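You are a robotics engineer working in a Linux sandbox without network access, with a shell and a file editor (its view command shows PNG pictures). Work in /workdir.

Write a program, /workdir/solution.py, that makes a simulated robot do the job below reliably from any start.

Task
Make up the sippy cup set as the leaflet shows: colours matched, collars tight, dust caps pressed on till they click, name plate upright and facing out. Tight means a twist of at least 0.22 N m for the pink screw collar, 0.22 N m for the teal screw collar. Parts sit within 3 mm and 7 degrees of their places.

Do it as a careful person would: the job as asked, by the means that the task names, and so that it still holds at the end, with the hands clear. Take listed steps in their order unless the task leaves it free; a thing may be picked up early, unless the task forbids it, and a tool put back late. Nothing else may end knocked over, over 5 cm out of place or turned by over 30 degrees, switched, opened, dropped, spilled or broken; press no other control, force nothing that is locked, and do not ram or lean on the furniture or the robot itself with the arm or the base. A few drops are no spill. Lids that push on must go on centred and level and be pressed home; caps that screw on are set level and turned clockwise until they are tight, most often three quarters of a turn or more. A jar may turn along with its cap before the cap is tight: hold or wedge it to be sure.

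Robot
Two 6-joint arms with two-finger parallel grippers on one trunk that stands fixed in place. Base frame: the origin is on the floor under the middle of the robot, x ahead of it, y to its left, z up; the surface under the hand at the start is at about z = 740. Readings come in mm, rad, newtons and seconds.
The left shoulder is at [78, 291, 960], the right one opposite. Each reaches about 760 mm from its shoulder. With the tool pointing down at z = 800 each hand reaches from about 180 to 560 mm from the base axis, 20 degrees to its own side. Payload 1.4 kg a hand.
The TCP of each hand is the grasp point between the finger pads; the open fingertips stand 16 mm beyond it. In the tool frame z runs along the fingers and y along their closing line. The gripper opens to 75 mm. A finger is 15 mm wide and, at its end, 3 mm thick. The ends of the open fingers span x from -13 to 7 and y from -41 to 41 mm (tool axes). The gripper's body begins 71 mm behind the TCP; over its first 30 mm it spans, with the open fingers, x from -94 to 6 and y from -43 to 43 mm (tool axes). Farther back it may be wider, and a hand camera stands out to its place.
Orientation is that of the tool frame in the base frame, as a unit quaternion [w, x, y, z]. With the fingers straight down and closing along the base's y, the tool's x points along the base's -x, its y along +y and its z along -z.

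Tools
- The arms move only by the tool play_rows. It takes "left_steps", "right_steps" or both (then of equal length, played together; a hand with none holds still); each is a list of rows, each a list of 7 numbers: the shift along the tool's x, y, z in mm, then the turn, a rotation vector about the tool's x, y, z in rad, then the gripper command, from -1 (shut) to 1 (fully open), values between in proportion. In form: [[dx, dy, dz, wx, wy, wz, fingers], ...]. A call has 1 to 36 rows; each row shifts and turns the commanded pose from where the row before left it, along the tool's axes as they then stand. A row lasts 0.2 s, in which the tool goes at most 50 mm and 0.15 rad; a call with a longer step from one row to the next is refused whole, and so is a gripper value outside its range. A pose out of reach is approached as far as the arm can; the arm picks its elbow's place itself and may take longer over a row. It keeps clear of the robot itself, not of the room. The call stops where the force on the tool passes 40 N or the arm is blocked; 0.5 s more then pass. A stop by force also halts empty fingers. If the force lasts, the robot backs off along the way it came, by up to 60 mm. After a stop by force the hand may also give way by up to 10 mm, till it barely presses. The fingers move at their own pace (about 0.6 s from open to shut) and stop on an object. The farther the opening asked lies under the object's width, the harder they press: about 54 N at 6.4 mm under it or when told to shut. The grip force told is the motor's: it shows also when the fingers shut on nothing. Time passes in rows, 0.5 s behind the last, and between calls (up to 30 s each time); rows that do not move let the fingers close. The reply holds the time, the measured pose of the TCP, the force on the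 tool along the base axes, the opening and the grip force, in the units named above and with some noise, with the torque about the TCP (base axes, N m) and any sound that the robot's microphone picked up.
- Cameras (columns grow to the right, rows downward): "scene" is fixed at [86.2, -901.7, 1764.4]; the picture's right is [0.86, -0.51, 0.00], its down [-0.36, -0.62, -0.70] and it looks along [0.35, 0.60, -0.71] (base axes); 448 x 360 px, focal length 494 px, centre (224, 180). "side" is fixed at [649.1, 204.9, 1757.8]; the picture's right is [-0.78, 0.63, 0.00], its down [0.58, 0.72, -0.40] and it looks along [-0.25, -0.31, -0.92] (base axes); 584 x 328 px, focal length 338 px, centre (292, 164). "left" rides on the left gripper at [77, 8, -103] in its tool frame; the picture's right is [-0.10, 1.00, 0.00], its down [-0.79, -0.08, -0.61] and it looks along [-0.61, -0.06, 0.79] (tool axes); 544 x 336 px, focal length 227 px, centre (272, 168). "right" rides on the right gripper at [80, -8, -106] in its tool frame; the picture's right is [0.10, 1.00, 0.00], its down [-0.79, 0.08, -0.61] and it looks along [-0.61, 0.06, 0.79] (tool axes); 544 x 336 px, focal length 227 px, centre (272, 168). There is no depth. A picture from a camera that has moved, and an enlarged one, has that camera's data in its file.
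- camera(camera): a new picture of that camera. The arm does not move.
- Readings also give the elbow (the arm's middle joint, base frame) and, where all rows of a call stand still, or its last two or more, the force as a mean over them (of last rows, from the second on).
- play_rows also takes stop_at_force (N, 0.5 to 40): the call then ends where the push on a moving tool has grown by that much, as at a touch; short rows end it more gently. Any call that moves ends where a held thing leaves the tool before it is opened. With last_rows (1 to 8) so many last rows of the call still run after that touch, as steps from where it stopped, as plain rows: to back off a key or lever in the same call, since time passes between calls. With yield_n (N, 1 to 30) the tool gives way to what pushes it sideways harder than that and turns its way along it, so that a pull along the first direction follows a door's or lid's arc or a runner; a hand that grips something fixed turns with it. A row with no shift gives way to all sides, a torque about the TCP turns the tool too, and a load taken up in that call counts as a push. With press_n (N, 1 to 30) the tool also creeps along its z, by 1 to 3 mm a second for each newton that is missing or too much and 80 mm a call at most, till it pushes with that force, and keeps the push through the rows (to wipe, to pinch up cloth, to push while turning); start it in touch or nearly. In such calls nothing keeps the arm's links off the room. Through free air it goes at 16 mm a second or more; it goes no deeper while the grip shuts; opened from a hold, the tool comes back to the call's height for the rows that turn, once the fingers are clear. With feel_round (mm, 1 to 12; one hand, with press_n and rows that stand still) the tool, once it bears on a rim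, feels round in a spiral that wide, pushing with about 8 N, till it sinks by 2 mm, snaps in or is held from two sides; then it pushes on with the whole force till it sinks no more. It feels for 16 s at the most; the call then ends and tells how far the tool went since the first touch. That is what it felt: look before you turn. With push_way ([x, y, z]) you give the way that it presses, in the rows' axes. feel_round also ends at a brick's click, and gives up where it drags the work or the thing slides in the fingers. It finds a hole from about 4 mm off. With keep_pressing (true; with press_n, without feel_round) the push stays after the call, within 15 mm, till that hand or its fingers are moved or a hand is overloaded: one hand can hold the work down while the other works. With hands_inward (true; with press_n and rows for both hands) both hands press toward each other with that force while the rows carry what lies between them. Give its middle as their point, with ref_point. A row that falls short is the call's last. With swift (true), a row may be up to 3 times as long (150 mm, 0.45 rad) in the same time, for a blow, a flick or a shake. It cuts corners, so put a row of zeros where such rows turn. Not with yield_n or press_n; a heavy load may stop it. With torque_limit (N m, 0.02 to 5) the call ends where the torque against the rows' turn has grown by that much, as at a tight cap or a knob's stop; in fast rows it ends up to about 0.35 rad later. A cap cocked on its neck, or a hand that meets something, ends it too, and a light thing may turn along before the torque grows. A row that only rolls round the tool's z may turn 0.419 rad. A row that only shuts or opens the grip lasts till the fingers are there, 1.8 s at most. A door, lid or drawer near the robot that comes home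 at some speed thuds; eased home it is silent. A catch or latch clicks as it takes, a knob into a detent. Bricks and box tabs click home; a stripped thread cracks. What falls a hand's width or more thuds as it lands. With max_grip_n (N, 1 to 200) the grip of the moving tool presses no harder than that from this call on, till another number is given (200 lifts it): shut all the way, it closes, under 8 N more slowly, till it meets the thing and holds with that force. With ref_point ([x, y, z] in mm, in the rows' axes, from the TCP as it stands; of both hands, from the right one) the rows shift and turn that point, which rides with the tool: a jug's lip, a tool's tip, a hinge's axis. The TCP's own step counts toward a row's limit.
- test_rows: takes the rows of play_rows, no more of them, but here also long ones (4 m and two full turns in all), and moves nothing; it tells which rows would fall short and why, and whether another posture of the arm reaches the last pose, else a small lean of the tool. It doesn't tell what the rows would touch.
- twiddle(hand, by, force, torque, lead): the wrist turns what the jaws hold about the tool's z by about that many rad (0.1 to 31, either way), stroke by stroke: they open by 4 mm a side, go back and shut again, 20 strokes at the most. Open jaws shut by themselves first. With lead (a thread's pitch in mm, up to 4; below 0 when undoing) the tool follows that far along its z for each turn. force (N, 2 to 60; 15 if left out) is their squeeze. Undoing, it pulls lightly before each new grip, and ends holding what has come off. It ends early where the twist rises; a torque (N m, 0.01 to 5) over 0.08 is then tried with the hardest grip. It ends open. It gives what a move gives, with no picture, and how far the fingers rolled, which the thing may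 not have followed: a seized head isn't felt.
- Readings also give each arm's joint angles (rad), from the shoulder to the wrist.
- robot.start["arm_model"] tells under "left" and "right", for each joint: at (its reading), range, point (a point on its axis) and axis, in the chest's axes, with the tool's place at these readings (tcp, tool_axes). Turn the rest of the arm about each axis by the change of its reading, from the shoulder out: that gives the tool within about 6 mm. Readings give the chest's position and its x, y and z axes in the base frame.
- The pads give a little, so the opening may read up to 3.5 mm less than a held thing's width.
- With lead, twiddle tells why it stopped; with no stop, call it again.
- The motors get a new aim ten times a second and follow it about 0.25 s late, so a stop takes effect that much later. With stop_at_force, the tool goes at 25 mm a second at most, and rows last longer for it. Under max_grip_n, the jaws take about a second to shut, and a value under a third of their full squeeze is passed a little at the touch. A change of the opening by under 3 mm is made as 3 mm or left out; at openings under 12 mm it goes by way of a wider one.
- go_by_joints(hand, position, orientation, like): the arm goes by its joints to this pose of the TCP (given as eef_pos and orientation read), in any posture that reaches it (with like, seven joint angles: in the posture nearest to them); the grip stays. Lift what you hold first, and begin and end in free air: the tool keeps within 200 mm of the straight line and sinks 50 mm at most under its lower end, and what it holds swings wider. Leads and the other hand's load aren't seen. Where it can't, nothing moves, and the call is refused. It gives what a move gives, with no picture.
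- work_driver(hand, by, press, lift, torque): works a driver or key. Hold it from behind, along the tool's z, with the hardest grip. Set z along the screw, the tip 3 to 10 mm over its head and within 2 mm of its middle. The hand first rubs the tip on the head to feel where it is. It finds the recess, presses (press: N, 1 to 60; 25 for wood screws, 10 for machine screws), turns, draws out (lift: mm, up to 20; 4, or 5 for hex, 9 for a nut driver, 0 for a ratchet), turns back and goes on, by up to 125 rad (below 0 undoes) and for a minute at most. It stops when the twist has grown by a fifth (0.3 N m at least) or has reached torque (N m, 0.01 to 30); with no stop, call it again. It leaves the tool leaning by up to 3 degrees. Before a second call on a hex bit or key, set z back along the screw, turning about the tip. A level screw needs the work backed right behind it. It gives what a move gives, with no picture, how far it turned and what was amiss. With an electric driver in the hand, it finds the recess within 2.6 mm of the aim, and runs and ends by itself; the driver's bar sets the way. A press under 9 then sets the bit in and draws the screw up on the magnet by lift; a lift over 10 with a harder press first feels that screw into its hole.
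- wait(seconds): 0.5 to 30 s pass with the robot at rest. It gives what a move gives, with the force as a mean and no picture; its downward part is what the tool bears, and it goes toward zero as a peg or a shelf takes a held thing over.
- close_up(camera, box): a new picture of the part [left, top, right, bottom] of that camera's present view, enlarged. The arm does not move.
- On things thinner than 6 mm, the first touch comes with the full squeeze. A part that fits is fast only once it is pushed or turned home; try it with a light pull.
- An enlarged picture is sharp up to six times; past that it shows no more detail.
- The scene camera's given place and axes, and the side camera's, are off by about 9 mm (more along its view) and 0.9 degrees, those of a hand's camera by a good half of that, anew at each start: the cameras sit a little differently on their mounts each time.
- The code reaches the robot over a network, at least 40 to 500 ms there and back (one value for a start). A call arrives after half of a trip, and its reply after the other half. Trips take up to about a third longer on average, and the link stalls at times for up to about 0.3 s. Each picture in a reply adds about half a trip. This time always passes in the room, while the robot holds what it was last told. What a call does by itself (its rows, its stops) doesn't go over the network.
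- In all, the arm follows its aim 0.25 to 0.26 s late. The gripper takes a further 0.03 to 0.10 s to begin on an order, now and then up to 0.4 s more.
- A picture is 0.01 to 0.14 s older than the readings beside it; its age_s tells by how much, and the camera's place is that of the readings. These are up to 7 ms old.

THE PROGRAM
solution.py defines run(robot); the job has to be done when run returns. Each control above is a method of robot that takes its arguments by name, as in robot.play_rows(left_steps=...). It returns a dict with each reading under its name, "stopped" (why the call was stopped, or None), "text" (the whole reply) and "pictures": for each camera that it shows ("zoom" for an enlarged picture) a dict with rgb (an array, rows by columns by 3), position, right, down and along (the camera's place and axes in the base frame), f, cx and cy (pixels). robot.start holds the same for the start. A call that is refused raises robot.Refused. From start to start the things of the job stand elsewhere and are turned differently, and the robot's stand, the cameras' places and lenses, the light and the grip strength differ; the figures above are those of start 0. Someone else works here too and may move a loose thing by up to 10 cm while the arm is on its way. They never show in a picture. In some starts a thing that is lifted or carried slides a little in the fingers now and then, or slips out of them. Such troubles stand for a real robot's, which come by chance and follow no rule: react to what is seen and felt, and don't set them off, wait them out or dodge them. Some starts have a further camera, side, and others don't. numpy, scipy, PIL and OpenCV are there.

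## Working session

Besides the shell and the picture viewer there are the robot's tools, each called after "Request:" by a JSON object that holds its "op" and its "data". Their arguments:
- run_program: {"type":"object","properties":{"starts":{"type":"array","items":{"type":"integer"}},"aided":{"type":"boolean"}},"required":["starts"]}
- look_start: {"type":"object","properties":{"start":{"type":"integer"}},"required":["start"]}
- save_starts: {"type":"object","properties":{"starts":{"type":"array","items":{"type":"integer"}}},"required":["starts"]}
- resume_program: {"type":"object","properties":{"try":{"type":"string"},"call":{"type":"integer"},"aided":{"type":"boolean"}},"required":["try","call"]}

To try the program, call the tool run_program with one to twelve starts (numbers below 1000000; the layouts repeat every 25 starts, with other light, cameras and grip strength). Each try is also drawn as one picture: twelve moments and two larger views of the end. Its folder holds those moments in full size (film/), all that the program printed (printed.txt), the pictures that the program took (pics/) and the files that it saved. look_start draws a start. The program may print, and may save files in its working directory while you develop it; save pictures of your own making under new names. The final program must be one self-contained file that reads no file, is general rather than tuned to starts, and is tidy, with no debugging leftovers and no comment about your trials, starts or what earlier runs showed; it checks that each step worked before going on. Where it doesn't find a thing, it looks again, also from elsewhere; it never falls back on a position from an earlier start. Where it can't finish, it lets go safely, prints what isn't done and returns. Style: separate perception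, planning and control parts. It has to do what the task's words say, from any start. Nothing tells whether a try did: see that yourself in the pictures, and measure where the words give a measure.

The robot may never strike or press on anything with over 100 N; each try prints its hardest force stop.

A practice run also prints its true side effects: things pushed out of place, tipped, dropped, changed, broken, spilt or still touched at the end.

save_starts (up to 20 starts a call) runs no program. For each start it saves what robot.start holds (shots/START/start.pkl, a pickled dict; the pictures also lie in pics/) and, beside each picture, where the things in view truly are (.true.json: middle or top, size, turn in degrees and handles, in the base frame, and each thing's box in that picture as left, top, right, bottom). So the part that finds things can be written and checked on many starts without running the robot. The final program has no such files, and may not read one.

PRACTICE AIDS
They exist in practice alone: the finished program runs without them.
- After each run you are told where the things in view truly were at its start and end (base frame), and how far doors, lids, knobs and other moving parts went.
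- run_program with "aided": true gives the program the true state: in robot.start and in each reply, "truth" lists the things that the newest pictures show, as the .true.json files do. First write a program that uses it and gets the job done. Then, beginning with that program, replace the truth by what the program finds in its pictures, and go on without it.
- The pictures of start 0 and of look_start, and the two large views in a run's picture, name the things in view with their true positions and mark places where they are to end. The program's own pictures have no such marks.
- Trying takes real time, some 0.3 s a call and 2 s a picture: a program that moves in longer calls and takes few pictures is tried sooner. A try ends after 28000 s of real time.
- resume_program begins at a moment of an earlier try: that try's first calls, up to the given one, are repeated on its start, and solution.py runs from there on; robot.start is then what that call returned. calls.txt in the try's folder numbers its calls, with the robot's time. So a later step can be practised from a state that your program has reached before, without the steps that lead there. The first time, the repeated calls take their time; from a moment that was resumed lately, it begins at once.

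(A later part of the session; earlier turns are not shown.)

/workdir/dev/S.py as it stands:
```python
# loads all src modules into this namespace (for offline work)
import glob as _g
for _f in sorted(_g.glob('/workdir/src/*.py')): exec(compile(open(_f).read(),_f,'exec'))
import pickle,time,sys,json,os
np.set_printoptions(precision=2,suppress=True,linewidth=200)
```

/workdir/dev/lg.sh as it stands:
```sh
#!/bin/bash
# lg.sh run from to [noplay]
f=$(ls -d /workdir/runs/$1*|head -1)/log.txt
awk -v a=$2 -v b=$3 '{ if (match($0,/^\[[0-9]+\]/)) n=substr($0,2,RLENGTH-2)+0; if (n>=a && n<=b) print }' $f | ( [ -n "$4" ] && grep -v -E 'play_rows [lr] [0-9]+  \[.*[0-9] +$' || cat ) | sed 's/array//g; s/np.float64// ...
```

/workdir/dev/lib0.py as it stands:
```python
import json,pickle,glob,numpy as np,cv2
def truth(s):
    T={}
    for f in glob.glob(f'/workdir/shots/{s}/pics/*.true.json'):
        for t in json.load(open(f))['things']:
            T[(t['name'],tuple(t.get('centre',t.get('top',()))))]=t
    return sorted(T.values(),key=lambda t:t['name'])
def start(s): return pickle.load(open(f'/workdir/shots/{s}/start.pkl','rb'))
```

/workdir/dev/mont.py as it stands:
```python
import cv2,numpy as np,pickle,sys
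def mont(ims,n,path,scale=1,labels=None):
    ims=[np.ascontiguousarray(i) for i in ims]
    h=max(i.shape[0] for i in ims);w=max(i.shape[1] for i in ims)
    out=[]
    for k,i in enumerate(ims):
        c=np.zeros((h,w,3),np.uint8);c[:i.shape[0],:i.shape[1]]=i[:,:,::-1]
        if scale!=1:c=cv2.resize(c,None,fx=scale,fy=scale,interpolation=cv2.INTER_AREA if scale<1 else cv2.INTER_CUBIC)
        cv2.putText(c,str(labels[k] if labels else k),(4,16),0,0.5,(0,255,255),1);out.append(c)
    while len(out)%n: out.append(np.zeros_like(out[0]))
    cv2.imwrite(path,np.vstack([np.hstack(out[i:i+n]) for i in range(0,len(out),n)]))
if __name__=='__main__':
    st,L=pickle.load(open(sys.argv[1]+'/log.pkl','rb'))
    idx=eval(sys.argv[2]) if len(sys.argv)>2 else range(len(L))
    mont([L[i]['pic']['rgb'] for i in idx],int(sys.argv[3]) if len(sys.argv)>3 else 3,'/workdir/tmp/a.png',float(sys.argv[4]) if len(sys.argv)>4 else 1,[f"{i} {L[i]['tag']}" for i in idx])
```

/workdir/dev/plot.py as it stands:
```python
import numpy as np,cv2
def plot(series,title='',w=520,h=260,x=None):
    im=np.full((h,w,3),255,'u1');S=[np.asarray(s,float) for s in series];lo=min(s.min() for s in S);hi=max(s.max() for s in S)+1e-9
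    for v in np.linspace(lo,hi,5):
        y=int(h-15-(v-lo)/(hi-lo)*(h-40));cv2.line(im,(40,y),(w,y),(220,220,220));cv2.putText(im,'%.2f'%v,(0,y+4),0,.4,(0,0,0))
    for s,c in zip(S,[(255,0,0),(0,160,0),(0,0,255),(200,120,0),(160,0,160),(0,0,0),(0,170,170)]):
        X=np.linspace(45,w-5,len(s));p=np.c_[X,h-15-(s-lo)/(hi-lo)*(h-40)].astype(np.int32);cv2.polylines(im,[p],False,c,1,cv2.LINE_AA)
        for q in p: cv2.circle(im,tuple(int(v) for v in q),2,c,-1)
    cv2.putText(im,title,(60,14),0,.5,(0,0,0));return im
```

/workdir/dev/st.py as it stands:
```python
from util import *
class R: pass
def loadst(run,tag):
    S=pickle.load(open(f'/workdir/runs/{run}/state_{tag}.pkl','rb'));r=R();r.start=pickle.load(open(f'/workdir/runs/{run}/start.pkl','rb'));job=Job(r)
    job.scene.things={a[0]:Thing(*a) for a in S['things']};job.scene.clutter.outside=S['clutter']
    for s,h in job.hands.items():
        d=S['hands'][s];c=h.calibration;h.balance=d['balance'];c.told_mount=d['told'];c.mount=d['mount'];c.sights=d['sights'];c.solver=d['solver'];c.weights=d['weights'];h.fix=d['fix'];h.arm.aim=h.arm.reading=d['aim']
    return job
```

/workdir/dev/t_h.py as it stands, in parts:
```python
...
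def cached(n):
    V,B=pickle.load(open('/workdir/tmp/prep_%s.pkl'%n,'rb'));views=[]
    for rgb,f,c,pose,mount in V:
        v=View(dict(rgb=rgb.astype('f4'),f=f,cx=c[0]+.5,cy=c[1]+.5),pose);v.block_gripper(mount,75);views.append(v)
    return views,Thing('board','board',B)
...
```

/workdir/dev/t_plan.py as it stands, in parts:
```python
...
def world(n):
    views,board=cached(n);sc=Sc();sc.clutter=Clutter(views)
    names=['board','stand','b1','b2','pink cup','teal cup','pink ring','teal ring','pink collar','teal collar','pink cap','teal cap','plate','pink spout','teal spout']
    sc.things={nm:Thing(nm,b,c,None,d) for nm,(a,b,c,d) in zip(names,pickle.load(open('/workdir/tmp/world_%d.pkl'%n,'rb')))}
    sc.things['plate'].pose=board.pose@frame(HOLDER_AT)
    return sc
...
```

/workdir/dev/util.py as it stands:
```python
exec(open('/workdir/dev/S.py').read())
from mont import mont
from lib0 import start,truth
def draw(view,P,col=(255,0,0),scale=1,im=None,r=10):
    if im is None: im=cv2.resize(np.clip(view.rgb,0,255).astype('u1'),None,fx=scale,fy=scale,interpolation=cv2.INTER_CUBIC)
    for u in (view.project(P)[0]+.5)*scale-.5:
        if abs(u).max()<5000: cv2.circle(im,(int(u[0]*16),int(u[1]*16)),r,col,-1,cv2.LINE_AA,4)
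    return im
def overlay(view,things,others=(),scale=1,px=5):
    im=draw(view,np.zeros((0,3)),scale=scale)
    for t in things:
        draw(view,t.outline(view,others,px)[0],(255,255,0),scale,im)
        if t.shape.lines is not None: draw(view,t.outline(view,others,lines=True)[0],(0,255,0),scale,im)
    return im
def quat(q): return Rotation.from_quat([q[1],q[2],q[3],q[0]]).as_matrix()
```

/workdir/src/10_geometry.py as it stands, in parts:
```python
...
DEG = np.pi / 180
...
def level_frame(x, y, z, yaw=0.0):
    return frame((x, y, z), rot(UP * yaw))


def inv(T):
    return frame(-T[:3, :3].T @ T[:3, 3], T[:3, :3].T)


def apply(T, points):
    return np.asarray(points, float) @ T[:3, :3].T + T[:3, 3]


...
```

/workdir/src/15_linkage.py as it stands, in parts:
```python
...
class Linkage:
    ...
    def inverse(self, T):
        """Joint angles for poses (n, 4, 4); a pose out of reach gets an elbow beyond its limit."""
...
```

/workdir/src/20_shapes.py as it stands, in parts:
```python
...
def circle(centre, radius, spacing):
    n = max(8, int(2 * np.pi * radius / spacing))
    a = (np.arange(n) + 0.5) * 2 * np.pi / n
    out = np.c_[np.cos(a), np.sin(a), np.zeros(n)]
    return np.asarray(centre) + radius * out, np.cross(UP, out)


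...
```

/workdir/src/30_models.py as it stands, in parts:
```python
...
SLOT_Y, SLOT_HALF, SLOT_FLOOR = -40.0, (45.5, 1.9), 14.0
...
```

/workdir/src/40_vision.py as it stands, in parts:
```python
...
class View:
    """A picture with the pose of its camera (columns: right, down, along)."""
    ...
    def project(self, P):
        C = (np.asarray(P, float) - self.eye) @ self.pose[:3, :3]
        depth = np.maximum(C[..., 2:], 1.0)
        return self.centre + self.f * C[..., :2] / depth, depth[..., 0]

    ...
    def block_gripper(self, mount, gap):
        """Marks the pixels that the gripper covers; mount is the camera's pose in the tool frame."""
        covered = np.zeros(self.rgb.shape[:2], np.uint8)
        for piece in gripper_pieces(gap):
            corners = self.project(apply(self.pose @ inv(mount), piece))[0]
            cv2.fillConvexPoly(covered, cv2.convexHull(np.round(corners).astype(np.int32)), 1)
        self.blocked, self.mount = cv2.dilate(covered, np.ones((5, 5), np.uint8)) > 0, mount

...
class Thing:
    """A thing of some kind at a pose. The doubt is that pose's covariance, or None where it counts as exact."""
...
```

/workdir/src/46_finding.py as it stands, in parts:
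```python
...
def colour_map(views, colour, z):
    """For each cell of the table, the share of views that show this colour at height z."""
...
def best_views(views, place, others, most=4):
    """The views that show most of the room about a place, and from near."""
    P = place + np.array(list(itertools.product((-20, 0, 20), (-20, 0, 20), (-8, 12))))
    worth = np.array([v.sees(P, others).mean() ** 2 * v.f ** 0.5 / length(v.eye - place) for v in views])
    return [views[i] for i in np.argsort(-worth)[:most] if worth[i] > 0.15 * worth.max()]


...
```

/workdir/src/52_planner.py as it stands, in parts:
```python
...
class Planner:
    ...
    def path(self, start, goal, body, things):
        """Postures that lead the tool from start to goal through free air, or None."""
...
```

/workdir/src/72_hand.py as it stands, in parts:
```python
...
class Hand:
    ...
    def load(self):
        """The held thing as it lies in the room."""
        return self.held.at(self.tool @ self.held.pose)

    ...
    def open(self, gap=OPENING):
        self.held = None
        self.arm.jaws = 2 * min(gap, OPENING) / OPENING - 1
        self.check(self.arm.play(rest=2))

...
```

View /workdir/tmp/a.png

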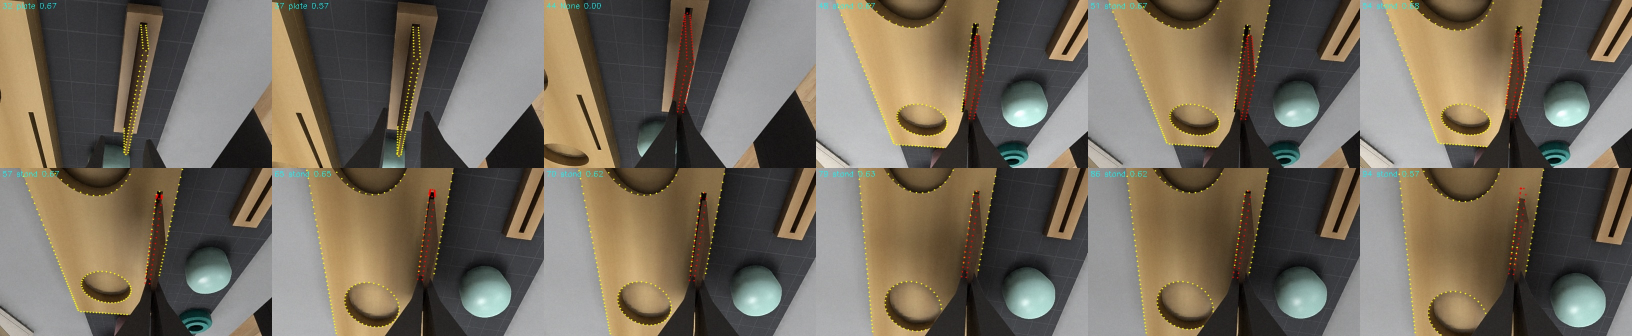

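```bash
cd /workdir && W=200 dev/lg.sh 020_start0 26 125 | sed 's/ None//g; s/\.0\b//g' | awk '/^\[(2[6-9]|3[0-9]|4[0-8]|10[1-9]|11[0-9])\]/' | sed 's/ M \[[^]]*\]//'
```

```text
[27] wait r 0 {'seconds': 0.5} [305.3 -69.9 978.3] F [4.2 2.6 0.6] gap 75 0 
[27] > take 'right' 'plate' 0 180 15 0 [364.7 -380.1 749 ] 0
[28] r 2 [305.1 -69.3 979.4] F [-1.8 -1.7 0 ] gap 23.1 0 
[28] > travel 'right' [364.7 -395.6 845 ]
[29] r 25 [369.9 -396.1 847.4] F [3.2 -1 -0.3] gap 23.1 0.1 
[30] r 2 [373.5 -395.4 846 ] F [-3.1 1.4 -0.4] gap 23.1 0 
[32] look r plate 0.67 dtool [6.9 4.7 0.6 -0.1 0.4 0.1] dtarget [0.3 -0.1 -0 0 0.2 0.2] [365 -380.2 749 ] held
[33] r 4 [365.8 -390.1 811.8] F [0.3 0.1 2.8] gap 23.1 0 
[34] r 2 [367.2 -390.1 808.3] F [-4 0.6 1.1] gap 23.1 0 
[35] r 2 [367.3 -390.6 808.6] F [-2.9 0.6 1 ] gap 23.1 0 
[37] look r plate 0.57 dtool [0.2 0.1 -0.6 -0 0.1 -0.1] dtarget [-0 -0.2 -0 0 0.2 0 ] [365 -380.4 749 ] held
[38] r 2 [368.7 -386.7 797 ] F [-1.1 -0.3 1.5] gap 23.1 0 
[39] r 2 [364.7 -386.9 795.3] F [3.3 -1.9 -1.6] gap 23.1 0 
[40] r 2 [366.5 -386.4 795.7] F [-1.8 1.1 0.9] gap 23.1 0 
[41] r 3 {'max_grip_n': 25} [367.4 -387.1 796 ] F [-0.8 0.5 -0.1] gap 2.4 26.5 
[42] r 3 [367.7 -386.6 816.6] F [0.3 -0.2 -3.2] gap 2.4 26.7 
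[44] look r 0.00 dtool [0.1 0 -0.1 -0 -0 0 ] dtarget held 0.51 [0.1 0.1 -0  0.3 0.1 -0.2]
[44] > travel 'right' [445.7 -312  834 ]
[45] r 7 [447.6 -314 837.1] F [-0.8 0.2 1.1] gap 2.4 26.5 
[46] r 2 [446 -313.7 833 ] F [-4.6 0.5 -0.2] gap 2.4 26.1 
[46] > line_up 24 1.5
[48] look r stand 0.67 dtool [0.4 1.1 -0.1 -0.1 0.2 0.2] dtarget [0.3 -0.5 0.1 0.1 0.2 0 ] [486 -310.7 749.3] held 0.56 [-1  0.1 0.2 0  -0.4 0.3]
[101] r 2 [438.6 -279.5 856.9] F [-3.4 -1 -0.4] gap 75 0 
[101] > travel 'right' [420  -200  825.5]
[102] r 22 [421.8 -202.4 833.7] F [-2.3 -0.8 1.6] gap 75 0 
[103] r 2 [425.3 -202.7 823.9] F [0.7 -0.2 1.2] gap 75 0.1 
[105] look r stand 0.64 dtool [3 0.2 -0.5 0 0.2 -0 ] dtarget [0.5 -1.7 -0.5 -0.2 -0.9 0.1] [485.3 -307.6 749.1] held
[106] r 2 [425.5 -202.4 822.9] F [1.3 0.3 0.5] gap 0 10.1 
[107] r 3 [425.5 -202.4 822.9] F [0.8 0.6 -0.1] gap 0 10.6 
[108] r 5 [417.7 -198.4 778.9] F [0.2 -0.5 5.8] gap 0 10.1 
[109] r 2 [418.2 -201.3 778.6] F [1 2.8 8.4] gap 0 10.2 
[110] r 2 [418.2 -201.6 778.1] F [2.4 1.4 11.6] gap 0 10.5 
[111] r 2 [418.3 -201.4 777.3] F [0.5 0.2 15.2] gap 0 9.7 
[112] r 2 [418.6 -201.9 777.4] F [-6 0.6 13.7] gap 0 10.1 
[113] r 2 [418.6 -202 777.2] F [-6.6 0.6 15.9] gap 0 9.8 
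[114] r 2 [418.6 -202.2 777.2] F [-1.4 3.1 15.1] gap 0 10.2 
[116] look r stand 0.59 dtool [0.1 1.8 2.1 0.3 -0.2 0.2] dtarget [0.1 -0 0 0.1 -0.3 0 ] [485.4 -307.7 749.1] held
[117] r 4 [418.5 -202.2 776.6] F [-3 0.9 21.4] gap 0 10.5 
[117] TOUCH 5 0 0 [14 21.4]
[118] r 5 [431.9 -209.7 815.3] F [-1.1 0.9 -2.2] gap 0 9.8 
[119] r 3 [421.9 -204.9 825.4] F [-1 0 -1.7] gap 0 10.5 
```

```bash
cd /workdir
cat > dev/lk.py <<'E'
from util import *
def looks(run):
    return {l['call']:l for l in pickle.load(open(_g.glob(f'/workdir/runs/{run}*')[0]+'/looks.pkl','rb'))}
import glob as _g
def unpack(l):
    V=[]
    for png,f,c,pose in l['views']:
        v=View(dict(rgb=cv2.imdecode(png,1),f=f,cx=c[0]+.5,cy=c[1]+.5),pose);v.block_gripper(l['mount'],l['gap']);V.append(v)
    return V,{a[0]:Thing(*a) for a in l['things']}
E
cat > tmp/t.py <<'E'
import sys;sys.path.insert(0,'/workdir/dev')
from lk import *
L=looks('015_start32');V,T=unpack(L[435]);print(V[1].eye,T['spout 2'].pose[:3,3])
S=pickle.load(open('/workdir/runs/015_start32/state_survey.pkl','rb'));o=S['clutter']
m=np.dstack([(o<0)*200]*3).astype('u1')[::-1,::-1];m=cv2.resize(m,None,fx=2.5,fy=2.5,interpolation=0)
for p,c in [(t.middle,(255,0,0)) for t in T.values()]+[(V[1].eye,(0,255,0))]:
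    cv2.circle(m,(int((720-p[1])/6*2.5),int((800-p[0])/6*2.5)),3,c,-1)
st=pickle.load(open('/workdir/runs/015_start32/start.pkl','rb'))
mont([V[1].rgb.clip(0,255).astype('u1'),m,st['pictures']['scene']['rgb']],3,'/workdir/tmp/a.png',1,['']*3)
for t in truth(32) if 0 else json.load(open('/workdir/shots/32/pics/000_scene.true.json'))['things']:
    if 'basket' in t['name'] or 'leaf' in t['name']: print(t)
E
python3 tmp/t.py
```

```text
[527.44 396.76 873.89] [589.93 262.12 740.11]
{'name': 'sippy cup leaflet', 'centre': [721.0, -82.0, 873.0], 'size': [420.0, 193.0, 265.0], 'yaw': -84.0, 'tilt': 0, 'foot_top_z': [740.0, 1005.0], 'box': [56, 92, 164, 291]}
```

View /workdir/tmp/a.png

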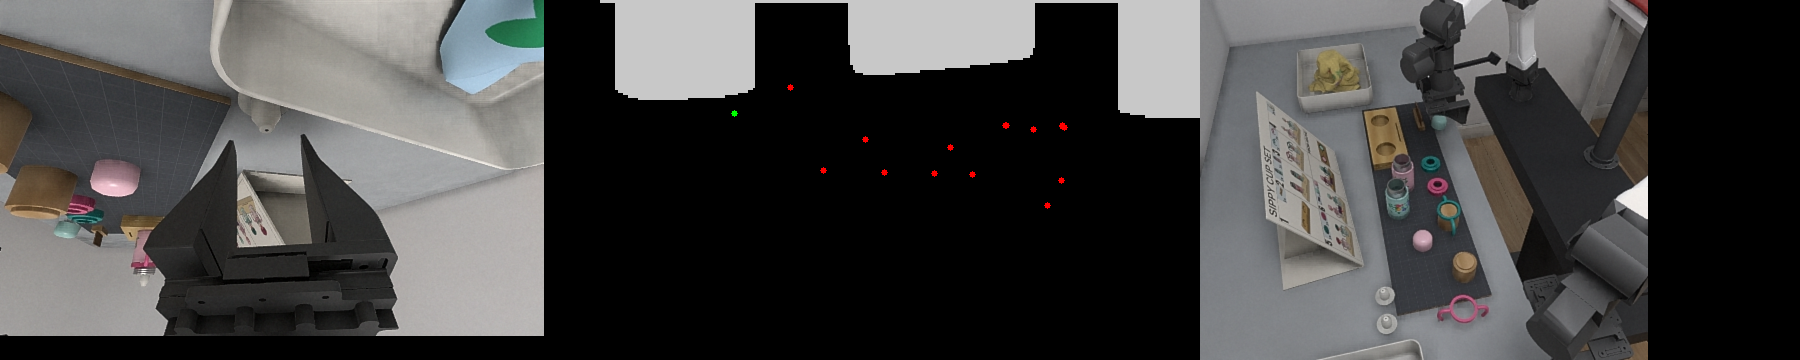

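```bash
cd /workdir && cat dev/t_h.py dev/t_find3.py dev/lib0.py dev/mont.py; python3 - <<'E'
import json,glob
for n in range(25):
    T={}
    for f in glob.glob(f'/workdir/shots/{n}/pics/*.true.json'):
        for t in json.load(open(f))['things']: T[t['name']+str(t['centre'])]=t
    print(n,[(t['name'][:9],[int(v) for v in t['centre'][:2]],int(t['yaw'])) for t in T.values() if 'basket' in t['name'] or 'leaf' in t['name'] or 'stand' in t['name']])
print({t['name'] for n in range(25) for f in glob.glob(f'/workdir/shots/{n}/pics/*.true.json') for t in json.load(open(f))['things']})
E
```

```text
from util import *
def cached(n):
    V,B=pickle.load(open('/workdir/tmp/prep_%s.pkl'%n,'rb'));views=[]
    for rgb,f,c,pose,mount in V:
        v=View(dict(rgb=rgb.astype('f4'),f=f,cx=c[0]+.5,cy=c[1]+.5),pose);v.block_gripper(mount,75);views.append(v)
    return views,Thing('board','board',B)
NS=[1,8,9,15,103,104,105,107,114,118,122]
if __name__=='__main__':
    ims=[]
    for n in (1,9,114,107):
        views,board=cached(n)
        P=np.stack(np.meshgrid(np.arange(150,800,3.0),np.arange(-700,700,3.0),[745.],indexing='ij'),-1)[:,:,0]
        S=[]
        for v in views:
            uv,d=v.project(P);c=v.sample(v.rgb,uv);c[~(v.shows(P)&(d<600))]=np.nan;S.append(c)
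        ims.append(np.nan_to_num(np.nanmedian(S,0)).clip(0,255).astype('u1')[::-1,::-1])
        votes=sum(v.shows(P)*(v.project(P)[1]<520)*v.sample(v.tint('white'),v.project(P+[0,0,7])[0]) for v in views)/(.6+sum(v.shows(P)*(v.project(P)[1]<520) for v in views))
        ims.append(np.dstack([votes*255]*3).astype('u1')[::-1,::-1])
    mont(ims,2,'/workdir/tmp/a.png',1.5)
from t_h import *
NM={'stand':'stand','block':'block','cup':'sippy cup','ring':'ring','spout':'spout','collar':'collar','cap':'dust cap','plate':'plate'}
for n in NS[int(sys.argv[1])::2]:
    views,board=cached(n);T=truth(n%25);b=[t['centre'] for t in T if 'board' in t['name']] or [[493,-125]]
    W=level_frame(*b[0][:2],749,-90*DEG)@inv(board.pose);o=str(n);t0=time.time();sc=Scene();sc.put(board);sc.clutter=Clutter(views)
    for th in kit():
        k,c=th.kind,th.colour
        if not sc.find(th,views): o+=f' | {th.name} NONE';continue
        t=sc.things[th.name];m=apply(W,apply(t.pose,[0,0,27]) if k=='ring' else t.middle)
        e=min(((length(m-x['centre']),x.get('tilt',0)) for x in T if NM[k] in x['name'] and 'leaf' not in x['name'] and (c[-4:] not in('pink','teal') or c[-4:] in x['name'])),default=(-1,0))
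        if e[0]>3 or abs(lean(t.pose)/DEG-e[1])>5: o+=f' | {th.name} e{e[0]:.0f} t{lean(t.pose)/DEG:.0f}/{e[1]}'
    print(o,'plate',heading(sc.things['plate'].pose)/DEG if 'plate' in sc.things else None,'T%.0f'%(time.time()-t0),flush=True)
    pickle.dump([(t.name,t.kind,t.pose,t.doubt,t.colour) for t in sc.others()],open('/workdir/tmp/world_%d.pkl'%n,'wb'))
import json,pickle,glob,numpy as np,cv2
def truth(s):
    T={}
    for f in glob.glob(f'/workdir/shots/{s}/pics/*.true.json'):
        for t in json.load(open(f))['things']:
            T[(t['name'],tuple(t.get('centre',t.get('top',()))))]=t
    return sorted(T.values(),key=lambda t:t['name'])
def start(s): return pickle.load(open(f'/workdir/shots/{s}/start.pkl','rb'))
import cv2,numpy as np,pickle,sys
def mont(ims,n,path,scale=1,labels=None):
    ims=[np.ascontiguousarray(i) for i in ims]
    h=max(i.shape[0] for i in ims);w=max(i.shape[1] for i in ims)
    out=[]
    for k,i in enumerate(ims):
        c=np.zeros((h,w,3),np.uint8);c[:i.shape[0],:i.shape[1]]=i[:,:,::-1]
        if scale!=1:c=cv2.resize(c,None,fx=scale,fy=scale,interpolation=cv2.INTER_AREA if scale<1 else cv2.INTER_CUBIC)
        cv2.putText(c,str(labels[k] if labels else k),(4,16),0,0.5,(0,255,255),1);out.append(c)
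    while len(out)%n: out.append(np.zeros_like(out[0]))
    cv2.imwrite(path,np.vstack([np.hstack(out[i:i+n]) for i in range(0,len(out),n)]))
if __name__=='__main__':
    st,L=pickle.load(open(sys.argv[1]+'/log.pkl','rb'))
    idx=eval(sys.argv[2]) if len(sys.argv)>2 else range(len(L))
    mont([L[i]['pic']['rgb'] for i in idx],int(sys.argv[3]) if len(sys.argv)>3 else 3,'/workdir/tmp/a.png',float(sys.argv[4]) if len(sys.argv)>4 else 1,[f"{i} {L[i]['tag']}" for i in idx])
0 [('bamboo gi', [486, -315], -90)]
1 [('bamboo gi', [536, -265], -90)]
2 [('bamboo gi', [536, -215], -90)]
3 [('bamboo gi', [536, -165], -90)]
4 [('bamboo gi', [542, -325], -90)]
5 [('bamboo gi', [536, -165], -90)]
6 [('bamboo gi', [536, -215], -90)]
7 [('bamboo gi', [486, -315], -90), ('sippy cup', [721, -82], -84)]
8 [('bamboo gi', [477, -361], 91)]
9 [('bamboo gi', [536, -265], -90)]
10 [('bamboo gi', [486, -315], -90), ('sippy cup', [738, -195], -108)]
11 [('bamboo gi', [536, -365], -90)]
12 [('bamboo gi', [536, -365], -90)]
13 [('bamboo gi', [486, -315], -90)]
14 [('bamboo gi', [536, -265], -90)]
15 [('bamboo gi', [436, -365], -90), ('sippy cup', [719, -222], -94)]
16 [('bamboo gi', [536, -365], -90), ('sippy cup', [772, -192], -101)]
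17 [('bamboo gi', [536, -365], -90)]
18 [('bamboo gi', [486, -415], -90), ('sippy cup', [731, -306], -100)]
19 [('bamboo gi', [536, -215], -90)]
20 [('bamboo gi', [536, -265], -90)]
21 [('bamboo gi', [536, -165], -90)]
22 [('bamboo gi', [486, -365], -90), ('towel bas', [635, 440], -90)]
23 [('bamboo gi', [486, -415], -90)]
24 [('bamboo gi', [536, -215], -90)]
{'drinking spout', 'teal screw collar', 'sippy cup leaflet', 'towel basket', 'pink sippy cup', 'teal sippy cup', 'yellow t-shirt', 'pink screw collar', 'wooden block', 'pink handle ring', 'teal handle ring', 'pink dust cap', 'black kit board', 'bamboo gift stand', 'teal dust cap', 'name plate'}
```

```bash
cd /workdir && export OMP_NUM_THREADS=1 OPENBLAS_NUM_THREADS=1; cat > tmp/t.py <<'E'
import sys;sys.path.insert(0,'/workdir/dev')
from t_h import *
ims=[]
for n in (107,122,9,114,15,1):
    views,board=cached(n)
    m=np.dstack([colour_map(views,'white',z) for z in (749,810,780)])*255
    m[...,2]=0
    im=cv2.resize(m.clip(0,255).astype('u1')[::-1,::-1],None,fx=2.25,fy=2.25,interpolation=0)
    T=truth(n%25);b=[t['centre'] for t in T if 'board' in t['name']] or [[493,-125]]
    W=board.pose@inv(level_frame(*b[0][:2],749,-90*DEG))
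    for t in T:
        if 'basket' in t['name'] or 'leaf' in t['name']:
            c=apply(W@level_frame(*t['centre'],t['yaw']*DEG),np.array([(1,1,0),(1,-1,0),(-1,-1,0),(-1,1,0)])*t['size']/2)
            cv2.polylines(im,[np.c_[(720-c[:,1])/6*2.25,(800-c[:,0])/6*2.25].astype('i4')],True,(0,200,255))
        elif 'board' not in t['name']:
            p=apply(W,t['centre']);cv2.circle(im,(int((720-p[1])/6*2.25),int((800-p[0])/6*2.25)),2,(0,200,255),-1)
    ims.append(im)
mont(ims,3,'/workdir/tmp/a.png',1)
E
python3 tmp/t.py
```

```text
(no output)
```

View /workdir/tmp/a.png

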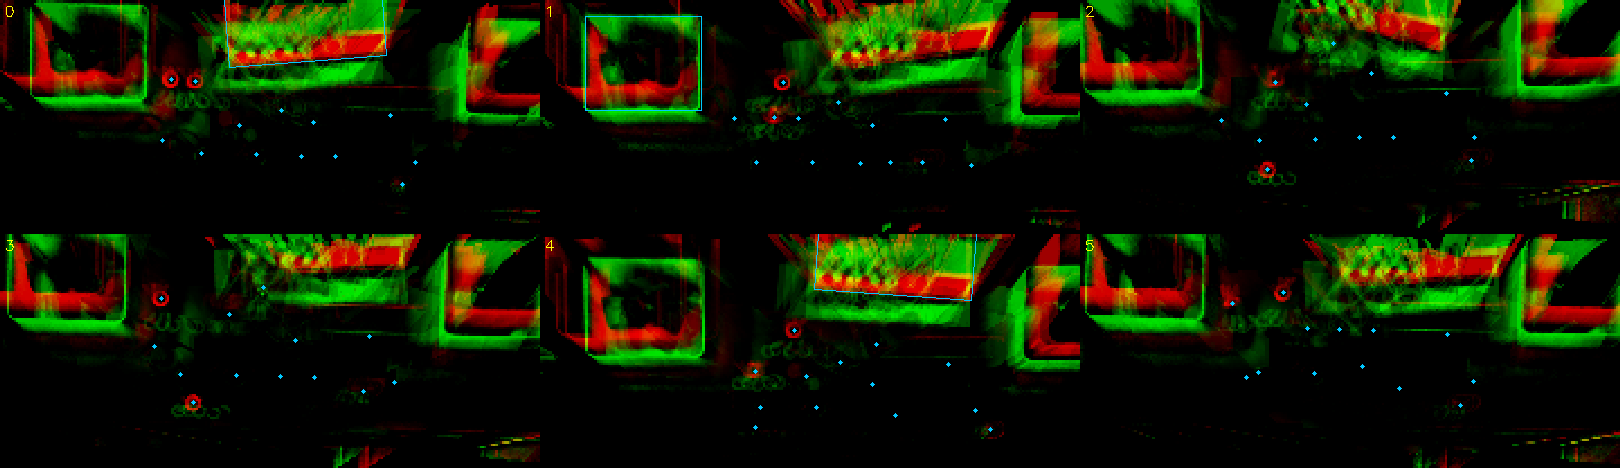

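```bash
cd /workdir && export OMP_NUM_THREADS=1 OPENBLAS_NUM_THREADS=1; cat > tmp/t.py <<'E'
import sys;sys.path.insert(0,'/workdir/dev')
from t_h import *
for n in range(25):
    print(n,[(t['name'].replace('handle ','').replace('sippy ','').replace('drinking ','').replace('dust ','').replace('screw ',''),[int(v) for v in t['centre']],int(t['tilt'])) for t in truth(n) if t.get('tilt',0)>25 or (t['centre'][0]>590 and 'leaf' not in t['name'] and 'bask' not in t['name'] and 'shirt' not in t['name']) or (t['centre'][0]<290)])
ims=[]
for n,nm in ((9,'teal cup'),(114,'teal cup'),(105,'pink ring')):
    views,board=cached(n);W={a[0]:Thing(*a) for a in pickle.load(open('/workdir/tmp/world_%d.pkl'%n,'rb'))};t=W[nm];print(n,t.middle,t.pose[:3,2],t.pose[:3,0])
    for v in best_views(views,t.middle,[],2):
        u=v.project(t.middle)[0].astype(int);im=overlay(v,[t],scale=3);im=np.pad(im,((300,300),(300,300),(0,0)));ims.append(im[u[1]*3+100:u[1]*3+500,u[0]*3+30:u[0]*3+570])
mont(ims[::2]+ims[1::2],3,'/workdir/tmp/a.png',1)
E
python3 tmp/t.py
```

```text
0 []
1 [('spout', [606, 311, 763], 24), ('spout', [637, 176, 758], 0), ('pink ring', [408, 269, 761], 54)]
2 [('spout', [640, 331, 758], 0)]
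3 [('spout', [608, 262, 763], 22)]
4 [('spout', [594, 286, 758], 0)]
5 [('spout', [636, 287, 758], 0), ('pink ring', [472, 458, 755], 59)]
6 [('spout', [643, 332, 758], 0), ('pink cap', [604, 166, 764], 19)]
7 []
8 [('pink ring', [277, 231, 770], 6)]
9 [('pink cup', [594, -64, 804], 0), ('teal cup', [676, 33, 769], 90)]
10 []
11 [('spout', [636, 92, 758], 0)]
12 [('spout', [641, 127, 758], 0)]
13 [('spout', [591, 213, 758], 0), ('spout', [502, 265, 764], 31)]
14 [('spout', [623, 293, 758], 0), ('teal cup', [661, 21, 785], 69)]
15 [('pink ring', [270, 151, 758], 64), ('teal cap', [265, -476, 764], 19)]
16 [('pink cap', [592, 17, 766], 0)]
17 [('spout', [643, 140, 758], 0)]
18 []
19 [('spout', [642, 301, 758], 0), ('pink cap', [609, 135, 763], 15)]
20 []
21 [('spout', [608, 292, 763], 22)]
22 []
23 []
24 [('spout', [628, 292, 758], 0)]
9 [682.59  42.81 770.43] [0.98 0.19 0.01] [-0.19  0.98 -0.11]
114 [658.7   16.08 785.96] [ 0.93 -0.03  0.37] [0.01 1.   0.07]
105 [467.36 458.02 757.68] [0.74 0.41 0.53] [-0.49  0.87  0.01]
```

View /workdir/tmp/a.png

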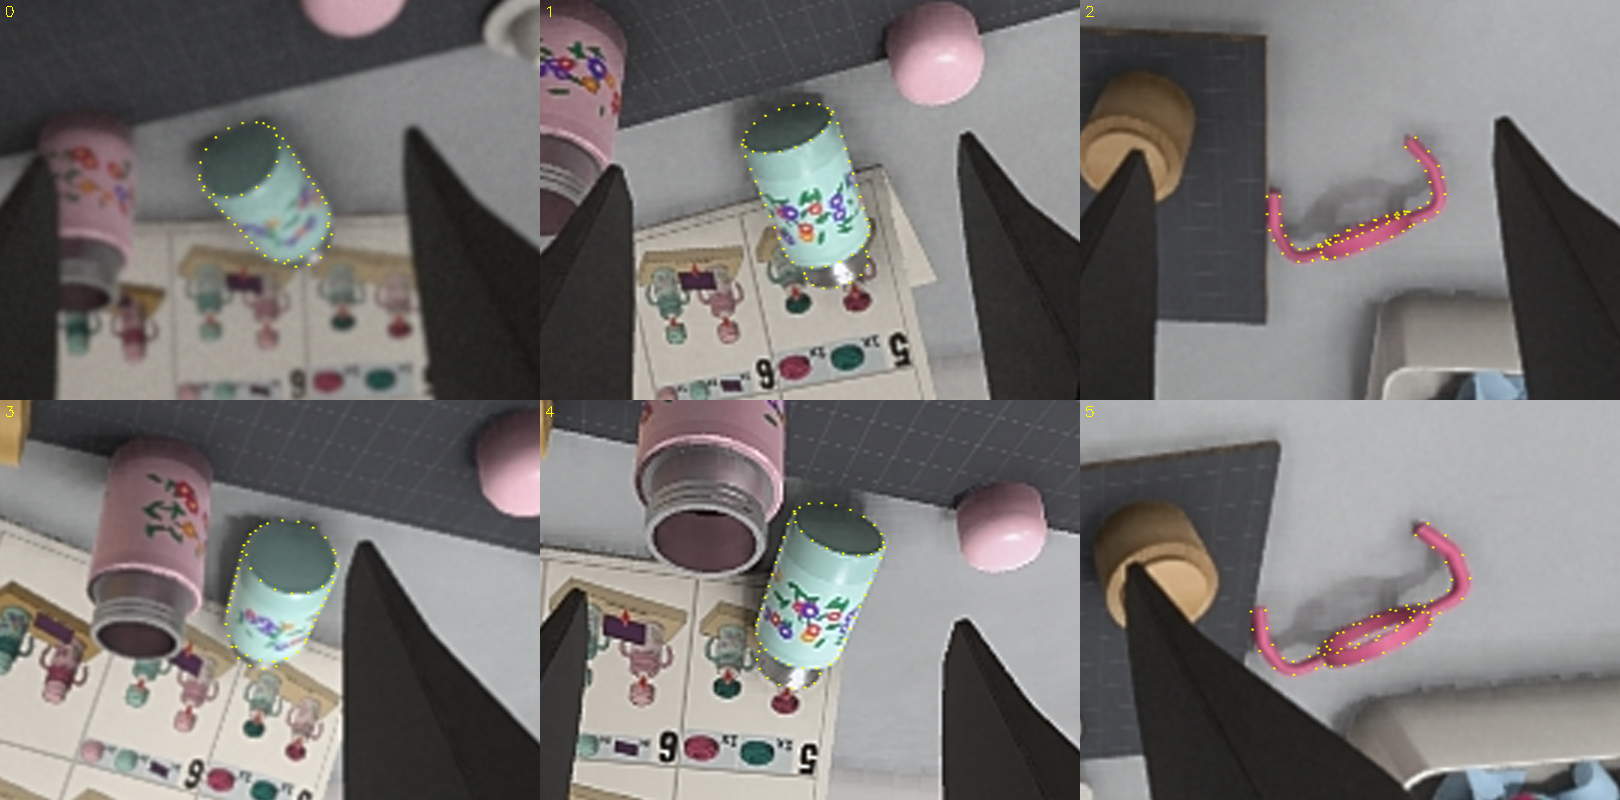

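```bash
cd /workdir && export OMP_NUM_THREADS=1 OPENBLAS_NUM_THREADS=1; cat > tmp/t.py <<'E'
import sys;sys.path.insert(0,'/workdir/dev')
from st import *
job=loadst('015_start0','survey');L=job.hands['right'].arm.linkage
def jac(q,p):
    links=[T[0] for T in L.links(q[None])];A=[T[:3,:3]@a for T,a in zip(links,L.axes)];P=[apply(T,x) for T,x in zip(links,L.points)]
    return np.array([np.r_[np.cross(a,p-x)/1000,a] for a,x in zip(A,P)]).T
D=[];Tq=[];Fz=[]
for run,last in(('019_start0',999),('020_start0',91)):
  for call,side,aim,rd,F,M,s,qq in pickle.load(open(f'/workdir/runs/{run}/plays.pkl','rb')):
    if call>last: continue
    q=L.inverse(np.array([aim,rd]));D.append(q[0]-q[1]);Tq.append(-jac(q[1],rd[:3,3]).T@np.r_[F,M]);Fz.append(F[2])
D=np.array(D);Tq=np.array(Tq);Fz=np.array(Fz)
for j in range(6):
    A=np.c_[Tq[:,j],np.ones(len(D))];c=np.linalg.lstsq(A,D[:,j],rcond=None)[0];print(j,'k',1/c[0],'off deg',c[1]/DEG,'res deg',np.std(A@c-D[:,j])/DEG,'tau sd free',Tq[Fz<4,j].std(),'max',abs(Tq[:,j]).max())
import plot
print(np.c_[D/DEG,Tq][58:72].round(2))
E
python3 tmp/t.py
```

```text
0 k 709.374219276349 off deg -0.14979872584125947 res deg 0.15047359020693654 tau sd free 0.2872202081388686 max 1.2136399999987861
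1 k 357.533049613396 off deg 0.07290377619846204 res deg 0.22398204332397845 tau sd free 0.6123868141439001 max 11.260655505208135
2 k 686.3673383040323 off deg 0.2967169659957423 res deg 0.32187396302436777 tau sd free 1.0790897812407216 max 6.185447189346709
3 k 1021.0064747303287 off deg -0.5049496083464298 res deg 0.534788967122966 tau sd free 0.7811581303142194 max 2.073466109281327
4 k 27.834706641518956 off deg -0.19947359070026827 res deg 0.4520118903717207 tau sd free 0.11424213587893615 max 0.61188089895088
5 k 86.266032539579 off deg -0.23667110498544308 res deg 0.3424673937363676 tau sd free 0.12856036008011001 max 0.32508076454778145
[[-0.05  1.65  1.12 -1.86  1.73 -0.94  1.09 10.07  5.75 -0.24  0.4  -0.18]
 [ 0.06  1.77  0.92 -1.76  2.17 -1.07  1.21 10.75  6.19 -0.2   0.51 -0.15]
 [ 0.08  1.7   1.47 -2.36  2.39 -1.24  1.11 11.26  5.7  -0.92  0.61 -0.28]
 [-0.44 -0.29  0.48 -0.31 -0.57 -0.58  0.01 -1.75 -1.96 -0.93 -0.17 -0.13]
 [-0.4  -0.31  0.78 -0.61 -0.56 -0.54  0.28  0.22  1.41  1.3  -0.07  0.2 ]
 [-0.18 -0.46  0.38 -0.02 -0.11 -0.12  0.01  0.03 -0.58 -0.61 -0.01  0.05]
 [-0.15  0.22 -0.34  0.18 -0.53 -0.59  0.03  0.27  1.14  0.81 -0.02  0.11]
 [ 0.03  0.1   0.01 -0.02 -0.37 -0.53 -0.11 -0.54 -1.35 -0.86  0.03 -0.17]
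 [ 0.11  0.62 -0.17 -0.44 -0.23 -0.04 -0.07  0.82  0.63  0.02  0.    0.01]
 [ 0.19  0.31 -0.07 -0.37  0.01  0.25  0.14 -0.28 -1.37 -0.98 -0.1  -0.13]
 [ 0.32  0.08  0.11 -0.41  0.18  0.37  0.09 -0.15 -0.97 -0.72 -0.04 -0.13]
 [ 0.09  0.06  0.45 -0.63  0.04  0.33  0.15  0.32 -0.07 -0.21 -0.05  0.  ]
 [ 0.17  0.07  0.11 -0.56  0.02  0.34  0.3   0.1   1.17  0.87 -0.19  0.12]
 [ 0.07 -0.03  0.14 -0.46  0.08  0.08 -0.21 -0.1  -0.69 -0.53  0.14 -0.05]]
```

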